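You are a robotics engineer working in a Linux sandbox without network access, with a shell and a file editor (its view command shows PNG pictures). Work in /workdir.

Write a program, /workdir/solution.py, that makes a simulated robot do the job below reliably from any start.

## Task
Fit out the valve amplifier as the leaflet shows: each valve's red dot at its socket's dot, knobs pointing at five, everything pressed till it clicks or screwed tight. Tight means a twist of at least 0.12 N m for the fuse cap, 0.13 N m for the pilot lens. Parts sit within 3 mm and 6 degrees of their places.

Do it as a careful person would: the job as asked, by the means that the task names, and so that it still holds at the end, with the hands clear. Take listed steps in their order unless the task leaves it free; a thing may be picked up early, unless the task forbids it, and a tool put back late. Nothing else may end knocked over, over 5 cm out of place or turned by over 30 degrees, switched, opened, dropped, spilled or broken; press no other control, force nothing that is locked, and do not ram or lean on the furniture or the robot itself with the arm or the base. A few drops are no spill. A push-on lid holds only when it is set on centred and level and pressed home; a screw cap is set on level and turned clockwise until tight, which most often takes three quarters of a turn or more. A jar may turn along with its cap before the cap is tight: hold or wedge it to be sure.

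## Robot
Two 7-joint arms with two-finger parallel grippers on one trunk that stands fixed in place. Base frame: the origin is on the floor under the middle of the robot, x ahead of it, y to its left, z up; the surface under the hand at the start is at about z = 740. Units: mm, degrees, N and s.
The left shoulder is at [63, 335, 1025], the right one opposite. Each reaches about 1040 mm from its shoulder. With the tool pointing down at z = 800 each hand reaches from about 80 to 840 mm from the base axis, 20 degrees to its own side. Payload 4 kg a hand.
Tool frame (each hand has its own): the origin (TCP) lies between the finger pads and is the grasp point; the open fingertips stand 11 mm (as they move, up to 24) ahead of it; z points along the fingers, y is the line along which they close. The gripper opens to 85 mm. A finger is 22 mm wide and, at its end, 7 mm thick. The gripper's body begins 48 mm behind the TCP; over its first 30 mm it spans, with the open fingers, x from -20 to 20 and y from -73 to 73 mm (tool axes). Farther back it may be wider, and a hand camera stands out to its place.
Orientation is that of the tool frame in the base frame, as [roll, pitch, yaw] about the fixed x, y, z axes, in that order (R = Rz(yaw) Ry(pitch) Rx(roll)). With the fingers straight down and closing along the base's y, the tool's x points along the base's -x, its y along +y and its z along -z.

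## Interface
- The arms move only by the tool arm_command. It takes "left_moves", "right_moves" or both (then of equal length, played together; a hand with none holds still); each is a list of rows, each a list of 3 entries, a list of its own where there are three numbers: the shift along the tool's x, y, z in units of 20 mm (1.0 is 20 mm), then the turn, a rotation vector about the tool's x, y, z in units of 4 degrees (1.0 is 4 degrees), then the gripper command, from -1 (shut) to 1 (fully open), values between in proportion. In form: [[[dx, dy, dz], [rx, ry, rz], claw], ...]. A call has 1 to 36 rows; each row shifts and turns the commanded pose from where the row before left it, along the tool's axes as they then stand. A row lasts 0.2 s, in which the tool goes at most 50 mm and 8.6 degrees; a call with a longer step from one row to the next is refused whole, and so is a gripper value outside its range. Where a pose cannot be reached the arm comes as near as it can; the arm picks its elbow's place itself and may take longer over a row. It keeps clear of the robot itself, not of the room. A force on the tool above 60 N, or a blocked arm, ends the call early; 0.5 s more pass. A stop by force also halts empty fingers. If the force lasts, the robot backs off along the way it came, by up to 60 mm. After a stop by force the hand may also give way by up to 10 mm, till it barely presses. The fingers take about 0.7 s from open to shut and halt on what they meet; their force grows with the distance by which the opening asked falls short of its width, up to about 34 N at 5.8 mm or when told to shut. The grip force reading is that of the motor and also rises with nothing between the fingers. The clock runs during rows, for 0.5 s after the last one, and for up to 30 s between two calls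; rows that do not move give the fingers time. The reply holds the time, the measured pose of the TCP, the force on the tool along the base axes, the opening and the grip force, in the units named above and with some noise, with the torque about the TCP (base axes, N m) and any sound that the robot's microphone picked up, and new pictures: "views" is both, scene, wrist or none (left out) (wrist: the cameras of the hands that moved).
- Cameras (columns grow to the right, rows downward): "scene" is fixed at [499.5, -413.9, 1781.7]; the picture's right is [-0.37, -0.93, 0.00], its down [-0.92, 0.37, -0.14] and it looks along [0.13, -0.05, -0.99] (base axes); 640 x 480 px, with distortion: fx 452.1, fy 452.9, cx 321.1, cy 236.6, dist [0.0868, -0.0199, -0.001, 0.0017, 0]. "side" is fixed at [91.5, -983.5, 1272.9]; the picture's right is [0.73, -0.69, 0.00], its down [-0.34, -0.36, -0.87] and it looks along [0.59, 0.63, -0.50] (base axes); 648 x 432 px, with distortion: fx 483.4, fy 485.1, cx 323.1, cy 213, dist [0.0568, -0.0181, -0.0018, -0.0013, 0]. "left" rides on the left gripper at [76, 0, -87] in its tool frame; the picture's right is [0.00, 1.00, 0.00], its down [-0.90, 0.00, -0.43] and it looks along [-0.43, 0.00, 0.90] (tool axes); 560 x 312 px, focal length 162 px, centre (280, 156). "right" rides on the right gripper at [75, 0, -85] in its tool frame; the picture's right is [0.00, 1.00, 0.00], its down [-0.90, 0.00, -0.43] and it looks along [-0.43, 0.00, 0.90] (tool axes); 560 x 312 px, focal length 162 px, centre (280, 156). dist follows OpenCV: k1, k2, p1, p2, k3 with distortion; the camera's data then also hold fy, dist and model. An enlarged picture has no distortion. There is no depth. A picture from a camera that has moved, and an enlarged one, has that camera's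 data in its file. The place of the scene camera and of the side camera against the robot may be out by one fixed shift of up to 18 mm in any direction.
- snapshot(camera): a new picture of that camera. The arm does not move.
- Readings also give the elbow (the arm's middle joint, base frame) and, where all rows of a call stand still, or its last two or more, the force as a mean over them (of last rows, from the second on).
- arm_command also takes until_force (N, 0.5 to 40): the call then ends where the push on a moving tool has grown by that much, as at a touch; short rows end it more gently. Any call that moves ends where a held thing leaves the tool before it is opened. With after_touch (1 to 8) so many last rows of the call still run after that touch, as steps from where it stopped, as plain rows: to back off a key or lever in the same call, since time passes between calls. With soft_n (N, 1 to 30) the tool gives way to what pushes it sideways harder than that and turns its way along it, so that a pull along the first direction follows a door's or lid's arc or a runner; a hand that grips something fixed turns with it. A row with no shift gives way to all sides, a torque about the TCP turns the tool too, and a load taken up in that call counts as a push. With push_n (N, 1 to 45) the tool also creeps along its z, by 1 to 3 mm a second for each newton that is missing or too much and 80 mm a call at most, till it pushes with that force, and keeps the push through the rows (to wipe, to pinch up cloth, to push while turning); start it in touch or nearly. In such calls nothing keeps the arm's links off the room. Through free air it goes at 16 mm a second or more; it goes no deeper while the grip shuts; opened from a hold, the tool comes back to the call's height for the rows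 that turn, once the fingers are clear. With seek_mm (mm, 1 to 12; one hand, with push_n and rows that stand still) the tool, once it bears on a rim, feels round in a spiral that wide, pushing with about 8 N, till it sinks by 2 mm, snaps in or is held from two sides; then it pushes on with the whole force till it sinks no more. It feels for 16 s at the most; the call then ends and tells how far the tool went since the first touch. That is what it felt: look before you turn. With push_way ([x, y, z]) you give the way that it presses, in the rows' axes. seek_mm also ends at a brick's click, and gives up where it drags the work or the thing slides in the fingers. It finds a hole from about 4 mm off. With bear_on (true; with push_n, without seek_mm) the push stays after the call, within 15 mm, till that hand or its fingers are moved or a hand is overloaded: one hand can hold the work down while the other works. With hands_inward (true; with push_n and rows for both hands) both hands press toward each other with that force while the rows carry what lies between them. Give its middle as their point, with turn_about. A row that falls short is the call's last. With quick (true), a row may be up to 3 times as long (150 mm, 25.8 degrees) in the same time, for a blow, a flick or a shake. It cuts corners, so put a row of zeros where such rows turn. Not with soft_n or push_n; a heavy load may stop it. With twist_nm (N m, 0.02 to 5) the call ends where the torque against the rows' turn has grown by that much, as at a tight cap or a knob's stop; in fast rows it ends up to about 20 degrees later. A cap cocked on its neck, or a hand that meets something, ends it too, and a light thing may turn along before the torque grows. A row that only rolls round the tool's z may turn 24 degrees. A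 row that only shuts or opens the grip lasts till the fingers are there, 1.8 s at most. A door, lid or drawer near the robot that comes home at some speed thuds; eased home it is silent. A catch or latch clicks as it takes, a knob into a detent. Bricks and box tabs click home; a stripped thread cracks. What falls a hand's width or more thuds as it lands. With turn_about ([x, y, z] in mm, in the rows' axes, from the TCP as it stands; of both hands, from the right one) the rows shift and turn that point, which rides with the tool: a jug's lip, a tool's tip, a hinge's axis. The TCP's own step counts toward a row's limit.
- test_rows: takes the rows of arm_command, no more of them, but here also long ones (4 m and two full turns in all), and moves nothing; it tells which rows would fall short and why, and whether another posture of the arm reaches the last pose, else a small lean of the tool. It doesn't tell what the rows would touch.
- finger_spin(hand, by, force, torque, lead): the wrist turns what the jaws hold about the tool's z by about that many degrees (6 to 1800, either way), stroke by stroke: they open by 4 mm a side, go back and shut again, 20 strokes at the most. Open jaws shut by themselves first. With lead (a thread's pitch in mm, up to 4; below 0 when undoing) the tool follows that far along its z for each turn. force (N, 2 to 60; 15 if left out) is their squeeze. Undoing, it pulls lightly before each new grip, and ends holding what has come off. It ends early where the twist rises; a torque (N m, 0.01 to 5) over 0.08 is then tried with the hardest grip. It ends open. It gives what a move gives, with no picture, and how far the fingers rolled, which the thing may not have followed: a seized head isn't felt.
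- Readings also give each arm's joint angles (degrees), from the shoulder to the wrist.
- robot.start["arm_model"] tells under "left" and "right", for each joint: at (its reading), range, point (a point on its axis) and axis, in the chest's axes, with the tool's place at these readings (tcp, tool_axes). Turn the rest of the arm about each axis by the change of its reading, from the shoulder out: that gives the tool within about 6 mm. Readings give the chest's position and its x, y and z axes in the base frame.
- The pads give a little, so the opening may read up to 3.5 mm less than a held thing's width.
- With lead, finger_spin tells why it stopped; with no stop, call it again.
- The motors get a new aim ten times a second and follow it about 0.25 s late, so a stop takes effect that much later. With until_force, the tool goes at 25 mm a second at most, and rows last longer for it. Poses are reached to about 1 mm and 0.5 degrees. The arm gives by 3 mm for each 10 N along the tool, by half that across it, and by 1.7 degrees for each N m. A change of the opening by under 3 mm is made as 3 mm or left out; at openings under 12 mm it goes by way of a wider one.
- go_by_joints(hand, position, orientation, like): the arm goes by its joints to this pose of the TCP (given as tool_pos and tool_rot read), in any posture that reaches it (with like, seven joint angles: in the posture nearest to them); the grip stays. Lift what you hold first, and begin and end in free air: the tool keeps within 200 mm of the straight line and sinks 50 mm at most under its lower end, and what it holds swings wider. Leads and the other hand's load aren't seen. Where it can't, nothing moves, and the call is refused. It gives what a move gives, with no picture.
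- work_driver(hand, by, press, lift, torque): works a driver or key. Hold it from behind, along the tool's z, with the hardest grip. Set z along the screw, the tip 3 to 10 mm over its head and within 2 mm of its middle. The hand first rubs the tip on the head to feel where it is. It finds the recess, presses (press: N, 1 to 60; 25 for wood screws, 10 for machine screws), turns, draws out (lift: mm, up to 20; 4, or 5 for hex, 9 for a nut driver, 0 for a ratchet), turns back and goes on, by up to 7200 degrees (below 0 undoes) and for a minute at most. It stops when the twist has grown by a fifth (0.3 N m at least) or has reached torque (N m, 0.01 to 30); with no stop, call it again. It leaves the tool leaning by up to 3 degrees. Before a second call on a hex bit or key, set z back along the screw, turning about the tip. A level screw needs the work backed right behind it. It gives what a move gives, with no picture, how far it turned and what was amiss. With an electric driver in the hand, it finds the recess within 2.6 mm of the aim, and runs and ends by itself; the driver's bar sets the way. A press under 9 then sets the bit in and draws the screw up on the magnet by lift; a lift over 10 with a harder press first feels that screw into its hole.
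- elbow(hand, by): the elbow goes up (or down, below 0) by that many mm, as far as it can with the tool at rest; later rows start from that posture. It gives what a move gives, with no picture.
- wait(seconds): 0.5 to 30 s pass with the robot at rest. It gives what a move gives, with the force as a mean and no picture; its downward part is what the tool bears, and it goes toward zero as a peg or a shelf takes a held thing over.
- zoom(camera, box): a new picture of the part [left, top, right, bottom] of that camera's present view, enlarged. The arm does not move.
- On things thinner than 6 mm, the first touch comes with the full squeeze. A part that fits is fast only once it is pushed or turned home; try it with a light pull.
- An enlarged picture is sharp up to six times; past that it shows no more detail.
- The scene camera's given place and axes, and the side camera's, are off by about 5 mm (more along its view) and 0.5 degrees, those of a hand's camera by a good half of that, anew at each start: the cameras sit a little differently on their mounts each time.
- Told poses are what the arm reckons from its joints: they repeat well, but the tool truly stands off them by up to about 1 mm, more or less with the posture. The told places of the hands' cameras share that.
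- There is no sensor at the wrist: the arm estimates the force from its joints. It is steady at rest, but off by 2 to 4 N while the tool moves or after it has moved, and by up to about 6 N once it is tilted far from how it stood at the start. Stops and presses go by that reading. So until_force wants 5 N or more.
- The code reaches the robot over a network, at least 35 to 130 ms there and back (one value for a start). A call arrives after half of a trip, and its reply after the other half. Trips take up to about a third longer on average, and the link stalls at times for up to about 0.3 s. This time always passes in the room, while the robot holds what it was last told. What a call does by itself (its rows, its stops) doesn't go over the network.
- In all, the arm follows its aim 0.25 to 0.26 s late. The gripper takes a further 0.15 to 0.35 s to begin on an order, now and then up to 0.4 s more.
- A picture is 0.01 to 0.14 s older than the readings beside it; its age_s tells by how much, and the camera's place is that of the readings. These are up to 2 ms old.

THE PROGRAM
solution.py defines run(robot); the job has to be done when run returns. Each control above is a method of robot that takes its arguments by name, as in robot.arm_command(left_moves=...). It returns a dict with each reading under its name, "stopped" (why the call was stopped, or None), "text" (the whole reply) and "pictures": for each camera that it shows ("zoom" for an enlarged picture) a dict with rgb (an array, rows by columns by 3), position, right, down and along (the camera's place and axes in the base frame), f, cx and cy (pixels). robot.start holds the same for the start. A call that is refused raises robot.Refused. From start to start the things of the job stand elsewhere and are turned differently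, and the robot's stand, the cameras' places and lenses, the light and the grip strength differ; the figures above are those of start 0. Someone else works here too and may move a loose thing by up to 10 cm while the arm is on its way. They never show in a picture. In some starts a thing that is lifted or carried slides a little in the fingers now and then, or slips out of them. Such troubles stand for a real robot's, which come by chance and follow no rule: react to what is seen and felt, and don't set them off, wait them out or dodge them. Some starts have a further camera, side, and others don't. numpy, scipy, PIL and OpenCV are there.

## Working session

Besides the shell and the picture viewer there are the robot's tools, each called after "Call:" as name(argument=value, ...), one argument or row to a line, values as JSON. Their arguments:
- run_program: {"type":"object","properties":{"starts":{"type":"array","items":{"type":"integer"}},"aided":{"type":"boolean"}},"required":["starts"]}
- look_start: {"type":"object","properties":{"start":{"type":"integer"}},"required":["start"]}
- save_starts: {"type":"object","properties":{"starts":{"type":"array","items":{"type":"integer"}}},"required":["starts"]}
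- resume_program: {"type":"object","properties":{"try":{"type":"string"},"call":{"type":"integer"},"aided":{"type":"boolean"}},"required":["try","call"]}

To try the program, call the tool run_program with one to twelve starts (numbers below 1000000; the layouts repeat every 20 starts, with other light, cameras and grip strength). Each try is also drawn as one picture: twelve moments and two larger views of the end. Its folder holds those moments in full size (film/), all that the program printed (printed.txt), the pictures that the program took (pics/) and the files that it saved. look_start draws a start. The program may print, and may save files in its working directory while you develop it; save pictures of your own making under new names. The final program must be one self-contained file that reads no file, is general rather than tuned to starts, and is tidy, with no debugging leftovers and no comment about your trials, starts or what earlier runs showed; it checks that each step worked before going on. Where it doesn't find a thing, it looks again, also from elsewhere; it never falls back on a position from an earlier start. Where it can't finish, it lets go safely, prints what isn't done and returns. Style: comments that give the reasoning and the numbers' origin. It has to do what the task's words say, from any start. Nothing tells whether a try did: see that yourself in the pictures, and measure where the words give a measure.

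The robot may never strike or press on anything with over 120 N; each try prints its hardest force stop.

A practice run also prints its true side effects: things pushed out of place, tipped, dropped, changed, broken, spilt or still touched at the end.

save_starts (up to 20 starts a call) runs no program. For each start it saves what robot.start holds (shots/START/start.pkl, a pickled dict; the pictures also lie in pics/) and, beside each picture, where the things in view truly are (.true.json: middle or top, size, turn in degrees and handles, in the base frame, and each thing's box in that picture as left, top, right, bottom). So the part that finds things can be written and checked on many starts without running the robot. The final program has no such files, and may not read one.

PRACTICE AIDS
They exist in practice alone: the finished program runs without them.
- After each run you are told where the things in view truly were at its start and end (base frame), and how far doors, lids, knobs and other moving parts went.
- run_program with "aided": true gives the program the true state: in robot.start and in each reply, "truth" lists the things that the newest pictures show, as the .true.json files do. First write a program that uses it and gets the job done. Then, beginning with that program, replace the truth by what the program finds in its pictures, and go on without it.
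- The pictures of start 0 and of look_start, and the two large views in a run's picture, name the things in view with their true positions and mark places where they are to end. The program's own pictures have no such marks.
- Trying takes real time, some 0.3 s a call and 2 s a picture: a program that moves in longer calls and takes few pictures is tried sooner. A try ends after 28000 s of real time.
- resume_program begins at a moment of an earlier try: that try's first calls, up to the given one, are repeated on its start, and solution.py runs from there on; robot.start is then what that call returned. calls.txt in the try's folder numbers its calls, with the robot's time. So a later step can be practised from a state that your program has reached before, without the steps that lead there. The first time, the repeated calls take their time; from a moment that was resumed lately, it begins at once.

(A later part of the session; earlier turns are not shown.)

Call:
run_program(
  starts=[142,143,144,145,146,147,148,149,150,151],
)

```text
start 142: the program crashed; ended at 55 s after 33 calls; force stops 0; side effects: none; picture: runs/021_start142/film.png
truly, at the start (base frame, mm): glass fuse middle [577.0, -702.0, 760.0], turned -81.0 degrees; pilot bulb middle [475.0, -680.0, 752.0], turned -28.0 degrees; guard rail middle [713.0, -210.0, 814.0], turned 5.0 degrees; guard rail middle [761.0, -206.0, 814.0], turned 5.0 degrees; rectifier valve middle [624.0, -153.0, 756.0], turned -86.0 degrees; power valve middle [563.0, -117.0, 756.0], turned -85.0 degrees; power valve middle [451.0, -188.0, 756.0], turned 147.0 degrees; preamp valve middle [592.0, -294.0, 750.0], turned 89.0 degrees; shield can middle [587.0, -435.0, 754.0], turned 130.0 degrees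; preamp valve middle [562.0, -247.0, 782.0], turned -58.0 degrees; shield can middle [443.0, -420.0, 754.0], turned -44.0 degrees; preamp valve middle [484.0, -283.0, 750.0], turned -116.0 degrees; shield can middle [592.0, -508.0, 754.0], turned -20.0 degrees; pointer knob middle [493.0, -587.0, 750.0], turned -13.0 degrees; pointer knob middle [572.0, -609.0, 750.0], turned 114.0 degrees; pointer knob middle [415.0, -580.0, 750.0], turned -160.0 degrees
truly, at the end (base frame, mm): glass fuse middle [577.0, -702.0, 760.0], turned -81.0 degrees; pilot bulb middle [475.0, -680.0, 752.0], turned -28.0 degrees; guard rail middle [713.0, -210.0, 814.0], turned 5.0 degrees; guard rail middle [761.0, -206.0, 814.0], turned 5.0 degrees; rectifier valve middle [624.0, -153.0, 756.0], turned -86.0 degrees; power valve middle [563.0, -117.0, 756.0], turned -85.0 degrees; power valve middle [451.0, -188.0, 756.0], turned 147.0 degrees; preamp valve middle [592.0, -294.0, 750.0], turned 89.0 degrees; shield can middle [587.0, -435.0, 754.0], turned 130.0 degrees; preamp valve middle [562.0, -247.0, 782.0], turned -58.0 degrees; shield can middle [443.0, -420.0, 754.0], turned -44.0 degrees; preamp valve middle [484.0, -283.0, 750.0], turned -116.0 degrees; shield can middle [592.0, -508.0, 754.0], turned -20.0 degrees; pointer knob middle [493.0, -587.0, 750.0], turned -13.0 degrees; pointer knob middle [572.0, -609.0, 750.0], turned 114.0 degrees; pointer knob middle [415.0, -580.0, 750.0], turned -160.0 degrees
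Traceback (most recent call last):
  File "solution.py", line 992, in run
    J.find_chassis(); say(J.arm.camera.error,J.arm.camera.neutral,J.bench.chassis.foot,J.bench.chassis.yaw)
    ~~~~~~~~~~~~~~^^
  File "solution.py", line 972, in find_chassis
    self.travel(middle + offset - axes @ self.arm.eye, axes)
    ~~~~~~~~~~~^^^^^^^^^^^^^^^^^^^^^^^^^^^^^^^^^^^^^^^^^^^^^
  File "solution.py", line 922, in travel
    raise Trouble("the arm has no way there")
<run_path>.Trouble: the arm has no way there

start 143: the program ran to its end; ended at 69 s after 40 calls; force stops 0; side effects: none; picture: runs/021_start143/film.png
truly, at the start (base frame, mm): pilot bulb middle [565.0, -598.0, 752.0], turned 113.0 degrees; guard rail middle [794.0, -208.0, 814.0], turned 11.0 degrees; guard rail middle [841.0, -199.0, 814.0], turned 11.0 degrees; rectifier valve middle [661.0, -129.0, 756.0], turned -119.0 degrees; power valve middle [646.0, -193.0, 798.0], turned -129.0 degrees; power valve middle [474.0, -172.0, 756.0], turned -108.0 degrees; preamp valve middle [707.0, -248.0, 782.0], turned -119.0 degrees; shield can middle [607.0, -539.0, 754.0], turned -96.0 degrees; preamp valve middle [647.0, -249.0, 782.0], turned -44.0 degrees; shield can middle [549.0, -498.0, 754.0], turned -160.0 degrees; preamp valve middle [508.0, -273.0, 750.0], turned -37.0 degrees; shield can middle [564.0, -406.0, 754.0], turned 7.0 degrees; pointer knob middle [483.0, -480.0, 750.0], turned -73.0 degrees; pointer knob middle [608.0, -637.0, 750.0], turned -166.0 degrees; pointer knob middle [493.0, -715.0, 750.0], turned 80.0 degrees; fuse cap middle [474.0, -553.0, 750.0], turned 42.0 degrees
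truly, at the end (base frame, mm): pilot bulb middle [565.0, -598.0, 752.0], turned 113.0 degrees; guard rail middle [794.0, -208.0, 814.0], turned 11.0 degrees; guard rail middle [841.0, -199.0, 814.0], turned 11.0 degrees; rectifier valve middle [661.0, -129.0, 756.0], turned -119.0 degrees; power valve middle [646.0, -193.0, 798.0], turned -129.0 degrees; power valve middle [474.0, -172.0, 756.0], turned -108.0 degrees; preamp valve middle [707.0, -248.0, 782.0], turned -119.0 degrees; shield can middle [607.0, -539.0, 754.0], turned -96.0 degrees; preamp valve middle [647.0, -249.0, 782.0], turned -44.0 degrees; shield can middle [549.0, -498.0, 754.0], turned -160.0 degrees; preamp valve middle [508.0, -273.0, 750.0], turned -37.0 degrees; shield can middle [564.0, -406.0, 754.0], turned 7.0 degrees; pointer knob middle [483.0, -480.0, 750.0], turned -73.0 degrees; pointer knob middle [608.0, -637.0, 750.0], turned -166.0 degrees; pointer knob middle [493.0, -715.0, 750.0], turned 80.0 degrees; fuse cap middle [474.0, -553.0, 750.0], turned 42.0 degrees

start 144: the program ran to its end; ended at 68 s after 40 calls; force stops 0; side effects: none; picture: runs/021_start144/film.png
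truly, at the start (base frame, mm): pilot bulb middle [425.0, -678.0, 752.0], turned 1.0 degrees; guard rail middle [805.0, -217.0, 814.0], turned -2.0 degrees; guard rail middle [853.0, -219.0, 814.0], turned -2.0 degrees; rectifier valve middle [657.0, -126.0, 756.0], turned 93.0 degrees; power valve middle [645.0, -189.0, 798.0], turned -130.0 degrees; power valve middle [383.0, -274.0, 756.0], turned -48.0 degrees; preamp valve middle [746.0, -220.0, 750.0], turned -178.0 degrees; shield can middle [582.0, -450.0, 754.0], turned -128.0 degrees; preamp valve middle [627.0, -293.0, 750.0], turned -98.0 degrees; shield can middle [479.0, -217.0, 754.0], turned -10.0 degrees; preamp valve middle [485.0, -271.0, 750.0], turned -112.0 degrees; shield can middle [569.0, -369.0, 754.0], turned -154.0 degrees; pointer knob middle [532.0, -572.0, 750.0], turned 67.0 degrees; pointer knob middle [562.0, -520.0, 750.0], turned -91.0 degrees; pointer knob middle [505.0, -680.0, 750.0], turned 29.0 degrees; fuse cap middle [473.0, -843.0, 750.0], turned -141.0 degrees
truly, at the end (base frame, mm): glass fuse middle [700.0, -715.0, 760.0], turned -111.0 degrees; pilot bulb middle [425.0, -678.0, 752.0], turned 1.0 degrees; guard rail middle [805.0, -217.0, 814.0], turned -2.0 degrees; guard rail middle [853.0, -219.0, 814.0], turned -2.0 degrees; rectifier valve middle [657.0, -126.0, 756.0], turned 93.0 degrees; power valve middle [645.0, -189.0, 798.0], turned -130.0 degrees; power valve middle [383.0, -274.0, 756.0], turned -48.0 degrees; preamp valve middle [746.0, -220.0, 750.0], turned -178.0 degrees; shield can middle [582.0, -450.0, 754.0], turned -128.0 degrees; preamp valve middle [627.0, -293.0, 750.0], turned -98.0 degrees; shield can middle [479.0, -217.0, 754.0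], turned -10.0 degrees; preamp valve middle [485.0, -271.0, 750.0], turned -112.0 degrees; shield can middle [569.0, -369.0, 754.0], turned -154.0 degrees; pointer knob middle [532.0, -572.0, 750.0], turned 67.0 degrees; pointer knob middle [562.0, -520.0, 750.0], turned -91.0 degrees; pointer knob middle [505.0, -680.0, 750.0], turned 29.0 degrees

start 145: the program ran to its end; ended at 69 s after 40 calls; force stops 0; side effects: none; picture: runs/021_start145/film.png
truly, at the start (base frame, mm): glass fuse middle [779.0, -784.0, 760.0], turned -100.0 degrees; pilot bulb middle [580.0, -443.0, 752.0], turned 105.0 degrees; guard rail middle [788.0, -195.0, 814.0], turned 1.0 degrees; guard rail middle [836.0, -193.0, 814.0], turned 1.0 degrees; rectifier valve middle [674.0, -107.0, 756.0], turned -8.0 degrees; power valve middle [645.0, -189.0, 798.0], turned -130.0 degrees; power valve middle [481.0, -315.0, 756.0], turned -3.0 degrees; preamp valve middle [705.0, -245.0, 782.0], turned -120.0 degrees; shield can middle [499.0, -624.0, 754.0], turned 30.0 degrees; preamp valve middle [645.0, -245.0, 782.0], turned -45.0 degrees; shield can middle [602.0, -379.0, 754.0], turned -3.0 degrees; preamp valve middle [426.0, -348.0, 750.0], turned 65.0 degrees; shield can middle [445.0, -403.0, 754.0], turned 82.0 degrees; pointer knob middle [453.0, -509.0, 750.0], turned -90.0 degrees; pointer knob middle [601.0, -588.0, 750.0], turned 117.0 degrees; pointer knob middle [619.0, -713.0, 750.0], turned -62.0 degrees
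truly, at the end (base frame, mm): glass fuse middle [779.0, -784.0, 760.0], turned -100.0 degrees; pilot bulb middle [580.0, -443.0, 752.0], turned 105.0 degrees; guard rail middle [788.0, -195.0, 814.0], turned 1.0 degrees; guard rail middle [836.0, -193.0, 814.0], turned 1.0 degrees; rectifier valve middle [674.0, -107.0, 756.0], turned -8.0 degrees; power valve middle [645.0, -189.0, 798.0], turned -130.0 degrees; power valve middle [481.0, -315.0, 756.0], turned -3.0 degrees; preamp valve middle [705.0, -245.0, 782.0], turned -120.0 degrees; shield can middle [499.0, -624.0, 754.0], turned 30.0 degrees; preamp valve middle [645.0, -245.0, 782.0], turned -45.0 degrees; shield can middle [602.0, -379.0, 754.0], turned -3.0 degrees; preamp valve middle [426.0, -348.0, 750.0], turned 65.0 degrees; shield can middle [445.0, -403.0, 754.0], turned 82.0 degrees; pointer knob middle [453.0, -509.0, 750.0], turned -90.0 degrees; pointer knob middle [601.0, -588.0, 750.0], turned 117.0 degrees; pointer knob middle [619.0, -713.0, 750.0], turned -62.0 degrees

start 146: the program ran to its end; ended at 68 s after 40 calls; force stops 0; side effects: none; picture: runs/021_start146/film.png
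truly, at the start (base frame, mm): pilot bulb middle [489.0, -666.0, 752.0], turned -56.0 degrees; guard rail middle [804.0, -198.0, 814.0], turned 2.0 degrees; guard rail middle [852.0, -196.0, 814.0], turned 2.0 degrees; rectifier valve middle [716.0, -98.0, 756.0], turned 63.0 degrees; power valve middle [642.0, -128.0, 756.0], turned 97.0 degrees; power valve middle [518.0, -111.0, 756.0], turned -17.0 degrees; preamp valve middle [721.0, -260.0, 782.0], turned -122.0 degrees; shield can middle [562.0, -408.0, 754.0], turned 154.0 degrees; preamp valve middle [661.0, -258.0, 782.0], turned -47.0 degrees; shield can middle [496.0, -318.0, 754.0], turned -64.0 degrees; preamp valve middle [496.0, -219.0, 750.0], turned -168.0 degrees; shield can middle [577.0, -476.0, 754.0], turned -23.0 degrees; pointer knob middle [522.0, -575.0, 750.0], turned 34.0 degrees; pointer knob middle [579.0, -561.0, 750.0], turned 73.0 degrees; pointer knob middle [443.0, -546.0, 750.0], turned -84.0 degrees; fuse cap middle [488.0, -804.0, 750.0], turned 20.0 degrees
truly, at the end (base frame, mm): pilot bulb middle [489.0, -666.0, 752.0], turned -56.0 degrees; guard rail middle [804.0, -198.0, 814.0], turned 2.0 degrees; guard rail middle [852.0, -196.0, 814.0], turned 2.0 degrees; rectifier valve middle [716.0, -98.0, 756.0], turned 63.0 degrees; power valve middle [642.0, -128.0, 756.0], turned 97.0 degrees; power valve middle [518.0, -111.0, 756.0], turned -17.0 degrees; preamp valve middle [721.0, -260.0, 782.0], turned -122.0 degrees; shield can middle [562.0, -408.0, 754.0], turned 154.0 degrees; preamp valve middle [661.0, -258.0, 782.0], turned -47.0 degrees; shield can middle [496.0, -318.0, 754.0], turned -64.0 degrees; preamp valve middle [496.0, -219.0, 750.0], turned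 -168.0 degrees; shield can middle [577.0, -476.0, 754.0], turned -23.0 degrees; pointer knob middle [522.0, -575.0, 750.0], turned 34.0 degrees; pointer knob middle [579.0, -561.0, 750.0], turned 73.0 degrees; pointer knob middle [443.0, -546.0, 750.0], turned -84.0 degrees; fuse cap middle [488.0, -804.0, 750.0], turned 20.0 degrees

start 147: the program ran to its end; ended at 70 s after 40 calls; force stops 0; side effects: none; picture: runs/021_start147/film.png
truly, at the start (base frame, mm): pilot bulb middle [721.0, -790.0, 752.0], turned 146.0 degrees; guard rail middle [788.0, -178.0, 814.0], turned 7.0 degrees; guard rail middle [836.0, -172.0, 814.0], turned 7.0 degrees; rectifier valve middle [705.0, -189.0, 791.0], turned -65.0 degrees; power valve middle [659.0, -125.0, 756.0], turned -51.0 degrees; power valve middle [528.0, -120.0, 756.0], turned 77.0 degrees; preamp valve middle [714.0, -297.0, 750.0], turned -85.0 degrees; shield can middle [578.0, -396.0, 754.0], turned -102.0 degrees; preamp valve middle [645.0, -245.0, 782.0], turned -45.0 degrees; shield can middle [376.0, -248.0, 754.0], turned 74.0 degrees; preamp valve middle [593.0, -321.0, 750.0], turned -110.0 degrees; shield can middle [493.0, -336.0, 754.0], turned -48.0 degrees; pointer knob middle [487.0, -476.0, 750.0], turned 22.0 degrees; pointer knob middle [576.0, -626.0, 750.0], turned 57.0 degrees; pointer knob middle [492.0, -534.0, 750.0], turned -139.0 degrees; fuse cap middle [612.0, -502.0, 750.0], turned 149.0 degrees
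truly, at the end (base frame, mm): pilot bulb middle [721.0, -790.0, 752.0], turned 146.0 degrees; guard rail middle [788.0, -178.0, 814.0], turned 7.0 degrees; guard rail middle [836.0, -172.0, 814.0], turned 7.0 degrees; rectifier valve middle [705.0, -189.0, 791.0], turned -65.0 degrees; power valve middle [659.0, -125.0, 756.0], turned -51.0 degrees; power valve middle [528.0, -120.0, 756.0], turned 77.0 degrees; preamp valve middle [714.0, -297.0, 750.0], turned -85.0 degrees; shield can middle [578.0, -396.0, 754.0], turned -102.0 degrees; preamp valve middle [645.0, -245.0, 782.0], turned -45.0 degrees; shield can middle [376.0, -248.0, 754.0], turned 74.0 degrees; preamp valve middle [593.0, -321.0, 750.0], turned -110.0 degrees; shield can middle [493.0, -336.0, 754.0], turned -48.0 degrees; pointer knob middle [487.0, -476.0, 750.0], turned 22.0 degrees; pointer knob middle [576.0, -626.0, 750.0], turned 57.0 degrees; pointer knob middle [492.0, -534.0, 750.0], turned -139.0 degrees; fuse cap middle [612.0, -502.0, 750.0], turned 149.0 degrees

start 148: the program crashed; ended at 55 s after 33 calls; force stops 0; side effects: none; picture: runs/021_start148/film.png
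truly, at the start (base frame, mm): pilot bulb middle [621.0, -684.0, 752.0], turned 72.0 degrees; guard rail middle [779.0, -192.0, 814.0], turned -7.0 degrees; guard rail middle [827.0, -199.0, 814.0], turned -7.0 degrees; rectifier valve middle [671.0, -72.0, 756.0], turned 90.0 degrees; power valve middle [668.0, -127.0, 756.0], turned 121.0 degrees; power valve middle [499.0, -121.0, 756.0], turned -82.0 degrees; preamp valve middle [705.0, -245.0, 782.0], turned -120.0 degrees; shield can middle [429.0, -299.0, 754.0], turned -86.0 degrees; preamp valve middle [644.0, -287.0, 750.0], turned 81.0 degrees; shield can middle [535.0, -343.0, 754.0], turned -120.0 degrees; preamp valve middle [540.0, -210.0, 750.0], turned 3.0 degrees; shield can middle [573.0, -635.0, 754.0], turned 142.0 degrees; pointer knob middle [530.0, -421.0, 750.0], turned 148.0 degrees; pointer knob middle [582.0, -508.0, 750.0], turned -127.0 degrees; pointer knob middle [515.0, -560.0, 750.0], turned -169.0 degrees; fuse cap middle [787.0, -865.0, 750.0], turned -83.0 degrees
truly, at the end (base frame, mm): pilot bulb middle [621.0, -684.0, 752.0], turned 72.0 degrees; guard rail middle [779.0, -192.0, 814.0], turned -7.0 degrees; guard rail middle [827.0, -199.0, 814.0], turned -7.0 degrees; rectifier valve middle [671.0, -72.0, 756.0], turned 90.0 degrees; power valve middle [668.0, -127.0, 756.0], turned 121.0 degrees; power valve middle [499.0, -121.0, 756.0], turned -82.0 degrees; preamp valve middle [705.0, -245.0, 782.0], turned -120.0 degrees; shield can middle [429.0, -299.0, 754.0], turned -86.0 degrees; preamp valve middle [644.0, -287.0, 750.0], turned 81.0 degrees; shield can middle [535.0, -343.0, 754.0], turned -120.0 degrees; preamp valve middle [540.0, -210.0, 750.0],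 turned 3.0 degrees; shield can middle [573.0, -635.0, 754.0], turned 142.0 degrees; pointer knob middle [530.0, -421.0, 750.0], turned 148.0 degrees; pointer knob middle [582.0, -508.0, 750.0], turned -127.0 degrees; pointer knob middle [515.0, -560.0, 750.0], turned -169.0 degrees; fuse cap middle [787.0, -865.0, 750.0], turned -83.0 degrees
Traceback (most recent call last):
  File "solution.py", line 992, in run
    J.find_chassis(); say(J.arm.camera.error,J.arm.camera.neutral,J.bench.chassis.foot,J.bench.chassis.yaw)
    ~~~~~~~~~~~~~~^^
  File "solution.py", line 972, in find_chassis
    self.travel(middle + offset - axes @ self.arm.eye, axes)
    ~~~~~~~~~~~^^^^^^^^^^^^^^^^^^^^^^^^^^^^^^^^^^^^^^^^^^^^^
  File "solution.py", line 922, in travel
    raise Trouble("the arm has no way there")
<run_path>.Trouble: the arm has no way there

start 149: the program ran to its end; ended at 70 s after 40 calls; force stops 0; side effects: none; picture: runs/021_start149/film.png
truly, at the start (base frame, mm): pilot bulb middle [526.0, -681.0, 752.0], turned 94.0 degrees; guard rail middle [788.0, -200.0, 814.0], turned 3.0 degrees; guard rail middle [836.0, -197.0, 814.0], turned 3.0 degrees; rectifier valve middle [688.0, -116.0, 756.0], turned 58.0 degrees; power valve middle [645.0, -189.0, 798.0], turned -130.0 degrees; power valve middle [431.0, -231.0, 756.0], turned 131.0 degrees; preamp valve middle [717.0, -291.0, 750.0], turned -92.0 degrees; shield can middle [536.0, -462.0, 754.0], turned 17.0 degrees; preamp valve middle [652.0, -292.0, 750.0], turned -108.0 degrees; shield can middle [447.0, -457.0, 754.0], turned 82.0 degrees; preamp valve middle [527.0, -304.0, 750.0], turned -7.0 degrees; shield can middle [591.0, -392.0, 754.0], turned 43.0 degrees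; pointer knob middle [481.0, -593.0, 750.0], turned -31.0 degrees; pointer knob middle [539.0, -609.0, 750.0], turned -177.0 degrees; pointer knob middle [555.0, -545.0, 750.0], turned 39.0 degrees; fuse cap middle [605.0, -468.0, 750.0], turned 105.0 degrees
truly, at the end (base frame, mm): glass fuse middle [719.0, -710.0, 760.0], turned -101.0 degrees; pilot bulb middle [526.0, -681.0, 752.0], turned 94.0 degrees; guard rail middle [788.0, -200.0, 814.0], turned 3.0 degrees; guard rail middle [836.0, -197.0, 814.0], turned 3.0 degrees; rectifier valve middle [688.0, -116.0, 756.0], turned 58.0 degrees; power valve middle [645.0, -189.0, 798.0], turned -130.0 degrees; power valve middle [431.0, -231.0, 756.0], turned 131.0 degrees; preamp valve middle [717.0, -291.0, 750.0], turned -92.0 degrees; shield can middle [536.0, -462.0, 754.0], turned 17.0 degrees; preamp valve middle [652.0, -292.0, 750.0], turned -108.0 degrees; shield can middle [447.0, -457.0, 754.0], turned 82.0 degrees; preamp valve middle [527.0, -304.0, 750.0], turned -7.0 degrees; shield can middle [591.0, -392.0, 754.0], turned 43.0 degrees; pointer knob middle [481.0, -593.0, 750.0], turned -31.0 degrees; pointer knob middle [539.0, -609.0, 750.0], turned -177.0 degrees; pointer knob middle [555.0, -545.0, 750.0], turned 39.0 degrees

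start 150: the program ran to its end; ended at 69 s after 39 calls; force stops 0; side effects: none; picture: runs/021_start150/film.png
truly, at the start (base frame, mm): pilot bulb middle [794.0, -810.0, 752.0], turned 144.0 degrees; guard rail middle [782.0, -196.0, 814.0], turned -6.0 degrees; guard rail middle [830.0, -201.0, 814.0], turned -6.0 degrees; rectifier valve middle [705.0, -189.0, 791.0], turned -65.0 degrees; power valve middle [667.0, -113.0, 756.0], turned 100.0 degrees; power valve middle [475.0, -199.0, 756.0], turned -22.0 degrees; preamp valve middle [705.0, -245.0, 782.0], turned -120.0 degrees; shield can middle [507.0, -299.0, 754.0], turned -144.0 degrees; preamp valve middle [645.0, -245.0, 782.0], turned -45.0 degrees; shield can middle [600.0, -320.0, 754.0], turned -45.0 degrees; preamp valve middle [471.0, -263.0, 750.0], turned -55.0 degrees; shield can middle [594.0, -394.0, 754.0], turned -2.0 degrees; pointer knob middle [478.0, -410.0, 750.0], turned 132.0 degrees; pointer knob middle [515.0, -483.0, 750.0], turned 156.0 degrees; pointer knob middle [429.0, -541.0, 750.0], turned -121.0 degrees; fuse cap middle [488.0, -582.0, 750.0], turned 157.0 degrees
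truly, at the end (base frame, mm): pilot bulb middle [794.0, -810.0, 752.0], turned 144.0 degrees; guard rail middle [782.0, -196.0, 814.0], turned -6.0 degrees; guard rail middle [830.0, -201.0, 814.0], turned -6.0 degrees; rectifier valve middle [705.0, -189.0, 791.0], turned -65.0 degrees; power valve middle [667.0, -113.0, 756.0], turned 100.0 degrees; power valve middle [475.0, -199.0, 756.0], turned -22.0 degrees; preamp valve middle [705.0, -245.0, 782.0], turned -120.0 degrees; shield can middle [507.0, -299.0, 754.0], turned -144.0 degrees; preamp valve middle [645.0, -245.0, 782.0], turned -45.0 degrees; shield can middle [600.0, -320.0, 754.0], turned -45.0 degrees; preamp valve middle [471.0, -263.0, 750.0], turned -55.0 degrees; shield can middle [594.0, -394.0, 754.0], turned -2.0 degrees; pointer knob middle [478.0, -410.0, 750.0], turned 132.0 degrees; pointer knob middle [515.0, -483.0, 750.0], turned 156.0 degrees; pointer knob middle [429.0, -541.0, 750.0], turned -121.0 degrees; fuse cap middle [488.0, -582.0, 750.0], turned 157.0 degrees

start 151: the program ran to its end; ended at 69 s after 40 calls; force stops 0; side effects: none; picture: runs/021_start151/film.png
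truly, at the start (base frame, mm): glass fuse middle [675.0, -734.0, 760.0], turned -83.0 degrees; pilot bulb middle [614.0, -609.0, 752.0], turned -99.0 degrees; guard rail middle [781.0, -177.0, 814.0], turned -13.0 degrees; guard rail middle [828.0, -187.0, 814.0], turned -13.0 degrees; rectifier valve middle [662.0, -169.0, 791.0], turned -76.0 degrees; power valve middle [603.0, -158.0, 798.0], turned -141.0 degrees; power valve middle [544.0, -146.0, 798.0], turned -41.0 degrees; preamp valve middle [705.0, -231.0, 750.0], turned -15.0 degrees; shield can middle [566.0, -322.0, 754.0], turned 131.0 degrees; preamp valve middle [592.0, -213.0, 782.0], turned -56.0 degrees; shield can middle [446.0, -594.0, 754.0], turned 109.0 degrees; preamp valve middle [494.0, -158.0, 750.0], turned -27.0 degrees; shield can middle [457.0, -346.0, 754.0], turned 155.0 degrees; pointer knob middle [450.0, -482.0, 750.0], turned 73.0 degrees; pointer knob middle [531.0, -592.0, 750.0], turned 44.0 degrees; pointer knob middle [577.0, -730.0, 750.0], turned -104.0 degrees
truly, at the end (base frame, mm): glass fuse middle [675.0, -734.0, 760.0], turned -83.0 degrees; pilot bulb middle [614.0, -609.0, 752.0], turned -99.0 degrees; guard rail middle [781.0, -177.0, 814.0], turned -13.0 degrees; guard rail middle [828.0, -187.0, 814.0], turned -13.0 degrees; rectifier valve middle [662.0, -169.0, 791.0], turned -76.0 degrees; power valve middle [603.0, -158.0, 798.0], turned -141.0 degrees; power valve middle [544.0, -146.0, 798.0], turned -41.0 degrees; preamp valve middle [705.0, -231.0, 750.0], turned -15.0 degrees; shield can middle [566.0, -322.0, 754.0], turned 131.0 degrees; preamp valve middle [592.0, -213.0, 782.0], turned -56.0 degrees; shield can middle [446.0, -594.0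, 754.0], turned 109.0 degrees; preamp valve middle [494.0, -158.0, 750.0], turned -27.0 degrees; shield can middle [457.0, -346.0, 754.0], turned 155.0 degrees; pointer knob middle [450.0, -482.0, 750.0], turned 73.0 degrees; pointer knob middle [531.0, -592.0, 750.0], turned 44.0 degrees; pointer knob middle [577.0, -730.0, 750.0], turned -104.0 degrees
```

Call:
run_program(
  starts=[152,153,154,155,156,157,158,159,160],
)

```text
start 152: the program ran to its end; ended at 68 s after 40 calls; force stops 0; side effects: none; picture: runs/022_start152/film.png
truly, at the start (base frame, mm): pilot bulb middle [451.0, -473.0, 752.0], turned 17.0 degrees; guard rail middle [756.0, -219.0, 814.0], turned 22.0 degrees; guard rail middle [800.0, -201.0, 814.0], turned 22.0 degrees; rectifier valve middle [641.0, -133.0, 759.0], turned 71.0 degrees; power valve middle [590.0, -184.0, 798.0], turned -146.0 degrees; power valve middle [533.0, -168.0, 798.0], turned -46.0 degrees; preamp valve middle [679.0, -248.0, 750.0], turned -20.0 degrees; shield can middle [578.0, -366.0, 754.0], turned -159.0 degrees; preamp valve middle [575.0, -238.0, 782.0], turned -61.0 degrees; shield can middle [512.0, -486.0, 754.0], turned 20.0 degrees; preamp valve middle [459.0, -211.0, 750.0], turned 142.0 degrees; shield can middle [496.0, -393.0, 754.0], turned -142.0 degrees; pointer knob middle [593.0, -520.0, 750.0], turned -127.0 degrees; pointer knob middle [572.0, -626.0, 750.0], turned 19.0 degrees; pointer knob middle [456.0, -617.0, 750.0], turned 155.0 degrees; fuse cap middle [844.0, -746.0, 750.0], turned -116.0 degrees
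truly, at the end (base frame, mm): pilot bulb middle [451.0, -473.0, 752.0], turned 17.0 degrees; guard rail middle [756.0, -219.0, 814.0], turned 22.0 degrees; guard rail middle [800.0, -201.0, 814.0], turned 22.0 degrees; rectifier valve middle [641.0, -133.0, 759.0], turned 71.0 degrees; power valve middle [590.0, -184.0, 798.0], turned -146.0 degrees; power valve middle [533.0, -168.0, 798.0], turned -46.0 degrees; preamp valve middle [679.0, -248.0, 750.0], turned -20.0 degrees; shield can middle [578.0, -366.0, 754.0], turned -159.0 degrees; preamp valve middle [575.0, -238.0, 782.0], turned -61.0 degrees; shield can middle [512.0, -486.0, 754.0], turned 20.0 degrees; preamp valve middle [459.0, -211.0, 750.0], turned 142.0 degrees; shield can middle [496.0, -393.0, 754.0], turned -142.0 degrees; pointer knob middle [593.0, -520.0, 750.0], turned -127.0 degrees; pointer knob middle [572.0, -626.0, 750.0], turned 19.0 degrees; pointer knob middle [456.0, -617.0, 750.0], turned 155.0 degrees; fuse cap middle [844.0, -746.0, 750.0], turned -116.0 degrees

start 153: the program ran to its end; ended at 68 s after 40 calls; force stops 0; side effects: none; picture: runs/022_start153/film.png
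truly, at the start (base frame, mm): glass fuse middle [543.0, -708.0, 760.0], turned -72.0 degrees; pilot bulb middle [475.0, -762.0, 752.0], turned 37.0 degrees; guard rail middle [792.0, -222.0, 814.0], turned 0.0 degrees; guard rail middle [840.0, -223.0, 814.0], turned 0.0 degrees; rectifier valve middle [688.0, -109.0, 756.0], turned -174.0 degrees; power valve middle [657.0, -93.0, 756.0], turned 174.0 degrees; power valve middle [539.0, -112.0, 756.0], turned -142.0 degrees; preamp valve middle [749.0, -243.0, 750.0], turned -12.0 degrees; shield can middle [457.0, -182.0, 754.0], turned -81.0 degrees; preamp valve middle [645.0, -245.0, 782.0], turned -45.0 degrees; shield can middle [469.0, -403.0, 754.0], turned -169.0 degrees; preamp valve middle [521.0, -258.0, 750.0], turned 152.0 degrees; shield can middle [574.0, -315.0, 754.0], turned -60.0 degrees; pointer knob middle [579.0, -383.0, 750.0], turned 66.0 degrees; pointer knob middle [544.0, -546.0, 750.0], turned 146.0 degrees; pointer knob middle [473.0, -541.0, 750.0], turned -44.0 degrees
truly, at the end (base frame, mm): glass fuse middle [543.0, -708.0, 760.0], turned -72.0 degrees; pilot bulb middle [475.0, -762.0, 752.0], turned 37.0 degrees; guard rail middle [792.0, -222.0, 814.0], turned 0.0 degrees; guard rail middle [840.0, -223.0, 814.0], turned 0.0 degrees; rectifier valve middle [688.0, -109.0, 756.0], turned -174.0 degrees; power valve middle [657.0, -93.0, 756.0], turned 174.0 degrees; power valve middle [539.0, -112.0, 756.0], turned -142.0 degrees; preamp valve middle [749.0, -243.0, 750.0], turned -12.0 degrees; shield can middle [457.0, -182.0, 754.0], turned -81.0 degrees; preamp valve middle [645.0, -245.0, 782.0], turned -45.0 degrees; shield can middle [469.0, -403.0, 754.0],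 turned -169.0 degrees; preamp valve middle [521.0, -258.0, 750.0], turned 152.0 degrees; shield can middle [574.0, -315.0, 754.0], turned -60.0 degrees; pointer knob middle [579.0, -383.0, 750.0], turned 66.0 degrees; pointer knob middle [544.0, -546.0, 750.0], turned 146.0 degrees; pointer knob middle [473.0, -541.0, 750.0], turned -44.0 degrees

start 154: the program ran to its end; ended at 68 s after 39 calls; force stops 0; side effects: none; picture: runs/022_start154/film.png
truly, at the start (base frame, mm): glass fuse middle [607.0, -703.0, 760.0], turned -89.0 degrees; pilot bulb middle [719.0, -804.0, 752.0], turned -178.0 degrees; guard rail middle [793.0, -168.0, 814.0], turned -7.0 degrees; guard rail middle [840.0, -174.0, 814.0], turned -7.0 degrees; rectifier valve middle [705.0, -189.0, 791.0], turned -65.0 degrees; power valve middle [661.0, -116.0, 756.0], turned -30.0 degrees; power valve middle [503.0, -183.0, 756.0], turned -36.0 degrees; preamp valve middle [705.0, -245.0, 782.0], turned -120.0 degrees; shield can middle [540.0, -306.0, 754.0], turned -47.0 degrees; preamp valve middle [645.0, -245.0, 782.0], turned -45.0 degrees; shield can middle [480.0, -377.0, 754.0], turned -9.0 degrees; preamp valve middle [597.0, -289.0, 750.0], turned -98.0 degrees; shield can middle [591.0, -426.0, 754.0], turned 75.0 degrees; pointer knob middle [602.0, -561.0, 750.0], turned -154.0 degrees; pointer knob middle [467.0, -564.0, 750.0], turned -32.0 degrees; pointer knob middle [575.0, -618.0, 750.0], turned -157.0 degrees
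truly, at the end (base frame, mm): glass fuse middle [607.0, -703.0, 760.0], turned -89.0 degrees; pilot bulb middle [719.0, -804.0, 752.0], turned -178.0 degrees; guard rail middle [793.0, -168.0, 814.0], turned -7.0 degrees; guard rail middle [840.0, -174.0, 814.0], turned -7.0 degrees; rectifier valve middle [705.0, -189.0, 791.0], turned -65.0 degrees; power valve middle [661.0, -116.0, 756.0], turned -30.0 degrees; power valve middle [503.0, -183.0, 756.0], turned -36.0 degrees; preamp valve middle [705.0, -245.0, 782.0], turned -120.0 degrees; shield can middle [540.0, -306.0, 754.0], turned -47.0 degrees; preamp valve middle [645.0, -245.0, 782.0], turned -45.0 degrees; shield can middle [480.0, -377.0, 754.0], turned -9.0 degrees; preamp valve middle [597.0, -289.0, 750.0], turned -98.0 degrees; shield can middle [591.0, -426.0, 754.0], turned 75.0 degrees; pointer knob middle [602.0, -561.0, 750.0], turned -154.0 degrees; pointer knob middle [467.0, -564.0, 750.0], turned -32.0 degrees; pointer knob middle [575.0, -618.0, 750.0], turned -157.0 degrees

start 155: the program ran to its end; ended at 69 s after 40 calls; force stops 0; side effects: none; picture: runs/022_start155/film.png
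truly, at the start (base frame, mm): pilot bulb middle [564.0, -792.0, 752.0], turned 118.0 degrees; guard rail middle [796.0, -222.0, 814.0], turned 2.0 degrees; guard rail middle [844.0, -221.0, 814.0], turned 2.0 degrees; rectifier valve middle [722.0, -146.0, 791.0], turned -67.0 degrees; power valve middle [662.0, -144.0, 798.0], turned -132.0 degrees; power valve middle [476.0, -177.0, 756.0], turned 26.0 degrees; preamp valve middle [720.0, -202.0, 782.0], turned -122.0 degrees; shield can middle [428.0, -313.0, 754.0], turned -51.0 degrees; preamp valve middle [629.0, -294.0, 750.0], turned -78.0 degrees; shield can middle [478.0, -591.0, 754.0], turned -157.0 degrees; preamp valve middle [531.0, -336.0, 750.0], turned 108.0 degrees; shield can middle [593.0, -572.0, 754.0], turned -82.0 degrees; pointer knob middle [447.0, -464.0, 750.0], turned 128.0 degrees; pointer knob middle [554.0, -638.0, 750.0], turned -10.0 degrees; pointer knob middle [563.0, -725.0, 750.0], turned -153.0 degrees; fuse cap middle [635.0, -715.0, 750.0], turned 133.0 degrees
truly, at the end (base frame, mm): glass fuse middle [686.0, -770.0, 760.0], turned -110.0 degrees; pilot bulb middle [564.0, -792.0, 752.0], turned 118.0 degrees; guard rail middle [796.0, -222.0, 814.0], turned 2.0 degrees; guard rail middle [844.0, -221.0, 814.0], turned 2.0 degrees; rectifier valve middle [722.0, -146.0, 791.0], turned -67.0 degrees; power valve middle [662.0, -144.0, 798.0], turned -132.0 degrees; power valve middle [476.0, -177.0, 756.0], turned 26.0 degrees; preamp valve middle [720.0, -202.0, 782.0], turned -122.0 degrees; shield can middle [428.0, -313.0, 754.0], turned -51.0 degrees; preamp valve middle [629.0, -294.0, 750.0], turned -78.0 degrees; shield can middle [478.0, -591.0, 754.0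], turned -157.0 degrees; preamp valve middle [531.0, -336.0, 750.0], turned 108.0 degrees; shield can middle [593.0, -572.0, 754.0], turned -82.0 degrees; pointer knob middle [447.0, -464.0, 750.0], turned 128.0 degrees; pointer knob middle [554.0, -638.0, 750.0], turned -10.0 degrees; pointer knob middle [563.0, -725.0, 750.0], turned -153.0 degrees

start 156: the program ran to its end; ended at 74 s after 40 calls; force stops 0; side effects: none; picture: runs/022_start156/film.png
truly, at the start (base frame, mm): pilot bulb middle [584.0, -857.0, 752.0], turned -58.0 degrees; guard rail middle [797.0, -176.0, 814.0], turned 2.0 degrees; guard rail middle [845.0, -174.0, 814.0], turned 2.0 degrees; rectifier valve middle [705.0, -189.0, 791.0], turned -65.0 degrees; power valve middle [656.0, -112.0, 756.0], turned 131.0 degrees; power valve middle [470.0, -144.0, 756.0], turned 40.0 degrees; preamp valve middle [704.0, -285.0, 750.0], turned 81.0 degrees; shield can middle [410.0, -389.0, 754.0], turned 170.0 degrees; preamp valve middle [645.0, -245.0, 782.0], turned -45.0 degrees; shield can middle [742.0, -125.0, 754.0], turned 128.0 degrees; preamp valve middle [541.0, -226.0, 750.0], turned 1.0 degrees; shield can middle [602.0, -322.0, 754.0], turned 52.0 degrees; pointer knob middle [493.0, -489.0, 750.0], turned 27.0 degrees; pointer knob middle [553.0, -509.0, 750.0], turned -119.0 degrees; pointer knob middle [480.0, -616.0, 750.0], turned 81.0 degrees; fuse cap middle [572.0, -440.0, 750.0], turned -9.0 degrees
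truly, at the end (base frame, mm): glass fuse middle [620.0, -723.0, 760.0], turned -104.0 degrees; pilot bulb middle [584.0, -857.0, 752.0], turned -58.0 degrees; guard rail middle [797.0, -176.0, 814.0], turned 2.0 degrees; guard rail middle [845.0, -174.0, 814.0], turned 2.0 degrees; rectifier valve middle [705.0, -189.0, 791.0], turned -65.0 degrees; power valve middle [656.0, -112.0, 756.0], turned 131.0 degrees; power valve middle [470.0, -144.0, 756.0], turned 40.0 degrees; preamp valve middle [704.0, -285.0, 750.0], turned 81.0 degrees; shield can middle [410.0, -389.0, 754.0], turned 170.0 degrees; preamp valve middle [645.0, -245.0, 782.0], turned -45.0 degrees; shield can middle [742.0, -125.0, 754.0], turned 128.0 degrees; preamp valve middle [541.0, -226.0, 750.0], turned 1.0 degrees; shield can middle [602.0, -322.0, 754.0], turned 52.0 degrees; pointer knob middle [493.0, -489.0, 750.0], turned 27.0 degrees; pointer knob middle [553.0, -509.0, 750.0], turned -119.0 degrees; pointer knob middle [480.0, -616.0, 750.0], turned 81.0 degrees

start 157: the program ran to its end; ended at 69 s after 40 calls; force stops 0; side effects: none; picture: runs/022_start157/film.png
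truly, at the start (base frame, mm): glass fuse middle [619.0, -713.0, 760.0], turned -108.0 degrees; pilot bulb middle [469.0, -665.0, 752.0], turned -127.0 degrees; guard rail middle [798.0, -203.0, 814.0], turned 14.0 degrees; guard rail middle [845.0, -191.0, 814.0], turned 14.0 degrees; rectifier valve middle [721.0, -141.0, 783.0], turned -121.0 degrees; power valve middle [646.0, -124.0, 756.0], turned -111.0 degrees; power valve middle [422.0, -264.0, 756.0], turned 7.0 degrees; preamp valve middle [712.0, -259.0, 782.0], turned -121.0 degrees; shield can middle [529.0, -469.0, 754.0], turned -23.0 degrees; preamp valve middle [652.0, -258.0, 782.0], turned -46.0 degrees; shield can middle [502.0, -393.0, 754.0], turned 21.0 degrees; preamp valve middle [592.0, -257.0, 782.0], turned -76.0 degrees; shield can middle [573.0, -345.0, 754.0], turned -83.0 degrees; pointer knob middle [561.0, -531.0, 750.0], turned 176.0 degrees; pointer knob middle [571.0, -599.0, 750.0], turned 100.0 degrees; pointer knob middle [462.0, -514.0, 750.0], turned 12.0 degrees
truly, at the end (base frame, mm): glass fuse middle [619.0, -713.0, 760.0], turned -108.0 degrees; pilot bulb middle [469.0, -665.0, 752.0], turned -127.0 degrees; guard rail middle [798.0, -203.0, 814.0], turned 14.0 degrees; guard rail middle [845.0, -191.0, 814.0], turned 14.0 degrees; rectifier valve middle [721.0, -141.0, 783.0], turned -121.0 degrees; power valve middle [646.0, -124.0, 756.0], turned -111.0 degrees; power valve middle [422.0, -264.0, 756.0], turned 7.0 degrees; preamp valve middle [712.0, -259.0, 782.0], turned -121.0 degrees; shield can middle [529.0, -469.0, 754.0], turned -23.0 degrees; preamp valve middle [652.0, -258.0, 782.0], turned -46.0 degrees; shield can middle [502.0, -393.0,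 754.0], turned 21.0 degrees; preamp valve middle [592.0, -257.0, 782.0], turned -76.0 degrees; shield can middle [573.0, -345.0, 754.0], turned -83.0 degrees; pointer knob middle [561.0, -531.0, 750.0], turned 176.0 degrees; pointer knob middle [571.0, -599.0, 750.0], turned 100.0 degrees; pointer knob middle [462.0, -514.0, 750.0], turned 12.0 degrees

start 158: the program crashed; ended at 52 s after 32 calls; force stops 0; side effects: none; picture: runs/022_start158/film.png
truly, at the start (base frame, mm): pilot bulb middle [607.0, -469.0, 752.0], turned -131.0 degrees; guard rail middle [791.0, -210.0, 814.0], turned 0.0 degrees; guard rail middle [839.0, -210.0, 814.0], turned 0.0 degrees; rectifier valve middle [730.0, -140.0, 756.0], turned -99.0 degrees; power valve middle [636.0, -86.0, 756.0], turned -14.0 degrees; power valve middle [567.0, -109.0, 756.0], turned -33.0 degrees; preamp valve middle [705.0, -245.0, 782.0], turned -120.0 degrees; shield can middle [562.0, -411.0, 754.0], turned -18.0 degrees; preamp valve middle [645.0, -245.0, 782.0], turned -45.0 degrees; shield can middle [505.0, -526.0, 754.0], turned -99.0 degrees; preamp valve middle [497.0, -203.0, 750.0], turned 152.0 degrees; shield can middle [463.0, -416.0, 754.0], turned 39.0 degrees; pointer knob middle [559.0, -530.0, 750.0], turned 43.0 degrees; pointer knob middle [594.0, -587.0, 750.0], turned 100.0 degrees; pointer knob middle [572.0, -727.0, 750.0], turned -32.0 degrees; fuse cap middle [463.0, -585.0, 750.0], turned -97.0 degrees
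truly, at the end (base frame, mm): pilot bulb middle [607.0, -469.0, 752.0], turned -131.0 degrees; guard rail middle [791.0, -210.0, 814.0], turned 0.0 degrees; guard rail middle [839.0, -210.0, 814.0], turned 0.0 degrees; rectifier valve middle [730.0, -140.0, 756.0], turned -99.0 degrees; power valve middle [636.0, -86.0, 756.0], turned -14.0 degrees; power valve middle [567.0, -109.0, 756.0], turned -33.0 degrees; preamp valve middle [705.0, -245.0, 782.0], turned -120.0 degrees; shield can middle [562.0, -411.0, 754.0], turned -18.0 degrees; preamp valve middle [645.0, -245.0, 782.0], turned -45.0 degrees; shield can middle [505.0, -526.0, 754.0], turned -99.0 degrees; preamp valve middle [497.0, -203.0, 750.0], turned 152.0 degrees; shield can middle [463.0, -416.0, 754.0], turned 39.0 degrees; pointer knob middle [559.0, -530.0, 750.0], turned 43.0 degrees; pointer knob middle [594.0, -587.0, 750.0], turned 100.0 degrees; pointer knob middle [572.0, -727.0, 750.0], turned -32.0 degrees; fuse cap middle [463.0, -585.0, 750.0], turned -97.0 degrees
Traceback (most recent call last):
  File "solution.py", line 992, in run
    J.find_chassis(); say(J.arm.camera.error,J.arm.camera.neutral,J.bench.chassis.foot,J.bench.chassis.yaw)
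    ~~~~~~~~~~~~~~^^
  File "solution.py", line 972, in find_chassis
    self.travel(middle + offset - axes @ self.arm.eye, axes)
    ~~~~~~~~~~~^^^^^^^^^^^^^^^^^^^^^^^^^^^^^^^^^^^^^^^^^^^^^
  File "solution.py", line 922, in travel
    raise Trouble("the arm has no way there")
<run_path>.Trouble: the arm has no way there

start 159: the program ran to its end; ended at 73 s after 40 calls; force stops 0; side effects: none; picture: runs/022_start159/film.png
truly, at the start (base frame, mm): pilot bulb middle [770.0, -845.0, 752.0], turned -135.0 degrees; guard rail middle [791.0, -180.0, 814.0], turned 2.0 degrees; guard rail middle [839.0, -178.0, 814.0], turned 2.0 degrees; rectifier valve middle [709.0, -150.0, 791.0], turned -65.0 degrees; power valve middle [649.0, -151.0, 798.0], turned -130.0 degrees; power valve middle [505.0, -232.0, 756.0], turned -179.0 degrees; preamp valve middle [710.0, -206.0, 782.0], turned -120.0 degrees; shield can middle [430.0, -452.0, 754.0], turned -7.0 degrees; preamp valve middle [650.0, -207.0, 782.0], turned -45.0 degrees; shield can middle [472.0, -358.0, 754.0], turned 6.0 degrees; preamp valve middle [592.0, -265.0, 750.0], turned -169.0 degrees; shield can middle [542.0, -417.0, 754.0], turned 111.0 degrees; pointer knob middle [550.0, -525.0, 750.0], turned -44.0 degrees; pointer knob middle [569.0, -652.0, 750.0], turned -34.0 degrees; pointer knob middle [433.0, -657.0, 750.0], turned 103.0 degrees; fuse cap middle [597.0, -581.0, 750.0], turned 127.0 degrees
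truly, at the end (base frame, mm): glass fuse middle [645.0, -736.0, 760.0], turned -95.0 degrees; pilot bulb middle [770.0, -845.0, 752.0], turned -135.0 degrees; guard rail middle [791.0, -180.0, 814.0], turned 2.0 degrees; guard rail middle [839.0, -178.0, 814.0], turned 2.0 degrees; rectifier valve middle [709.0, -150.0, 791.0], turned -65.0 degrees; power valve middle [649.0, -151.0, 798.0], turned -130.0 degrees; power valve middle [505.0, -232.0, 756.0], turned -179.0 degrees; preamp valve middle [710.0, -206.0, 782.0], turned -120.0 degrees; shield can middle [430.0, -452.0, 754.0], turned -7.0 degrees; preamp valve middle [650.0, -207.0, 782.0], turned -45.0 degrees; shield can middle [472.0, -358.0, 754.0], turned 6.0 degrees; preamp valve middle [592.0, -265.0, 750.0], turned -169.0 degrees; shield can middle [542.0, -417.0, 754.0], turned 111.0 degrees; pointer knob middle [550.0, -525.0, 750.0], turned -44.0 degrees; pointer knob middle [569.0, -652.0, 750.0], turned -34.0 degrees; pointer knob middle [433.0, -657.0, 750.0], turned 103.0 degrees

start 160: the program crashed; ended at 55 s after 33 calls; force stops 0; side effects: none; picture: runs/022_start160/film.png
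truly, at the start (base frame, mm): glass fuse middle [659.0, -757.0, 760.0], turned -75.0 degrees; pilot bulb middle [451.0, -706.0, 752.0], turned -8.0 degrees; guard rail middle [805.0, -179.0, 814.0], turned 0.0 degrees; guard rail middle [853.0, -180.0, 814.0], turned 0.0 degrees; rectifier valve middle [717.0, -192.0, 791.0], turned -65.0 degrees; power valve middle [657.0, -192.0, 798.0], turned -130.0 degrees; power valve middle [488.0, -140.0, 756.0], turned 52.0 degrees; preamp valve middle [716.0, -248.0, 782.0], turned -120.0 degrees; shield can middle [535.0, -373.0, 754.0], turned -19.0 degrees; preamp valve middle [656.0, -248.0, 782.0], turned -45.0 degrees; shield can middle [504.0, -288.0, 754.0], turned 133.0 degrees; preamp valve middle [522.0, -233.0, 750.0], turned 163.0 degrees; shield can middle [559.0, -447.0, 754.0], turned 109.0 degrees; pointer knob middle [519.0, -527.0, 750.0], turned 77.0 degrees; pointer knob middle [586.0, -546.0, 750.0], turned 44.0 degrees; pointer knob middle [466.0, -533.0, 750.0], turned -35.0 degrees
truly, at the end (base frame, mm): glass fuse middle [659.0, -757.0, 760.0], turned -75.0 degrees; pilot bulb middle [451.0, -706.0, 752.0], turned -8.0 degrees; guard rail middle [805.0, -179.0, 814.0], turned 0.0 degrees; guard rail middle [853.0, -180.0, 814.0], turned 0.0 degrees; rectifier valve middle [717.0, -192.0, 791.0], turned -65.0 degrees; power valve middle [657.0, -192.0, 798.0], turned -130.0 degrees; power valve middle [488.0, -140.0, 756.0], turned 52.0 degrees; preamp valve middle [716.0, -248.0, 782.0], turned -120.0 degrees; shield can middle [535.0, -373.0, 754.0], turned -19.0 degrees; preamp valve middle [656.0, -248.0, 782.0], turned -45.0 degrees; shield can middle [504.0, -288.0, 754.0], turned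 133.0 degrees; preamp valve middle [522.0, -233.0, 750.0], turned 163.0 degrees; shield can middle [559.0, -447.0, 754.0], turned 109.0 degrees; pointer knob middle [519.0, -527.0, 750.0], turned 77.0 degrees; pointer knob middle [586.0, -546.0, 750.0], turned 44.0 degrees; pointer knob middle [466.0, -533.0, 750.0], turned -35.0 degrees
Traceback (most recent call last):
  File "solution.py", line 992, in run
    J.find_chassis(); say(J.arm.camera.error,J.arm.camera.neutral,J.bench.chassis.foot,J.bench.chassis.yaw)
    ~~~~~~~~~~~~~~^^
  File "solution.py", line 972, in find_chassis
    self.travel(middle + offset - axes @ self.arm.eye, axes)
    ~~~~~~~~~~~^^^^^^^^^^^^^^^^^^^^^^^^^^^^^^^^^^^^^^^^^^^^^
  File "solution.py", line 922, in travel
    raise Trouble("the arm has no way there")
<run_path>.Trouble: the arm has no way there
```

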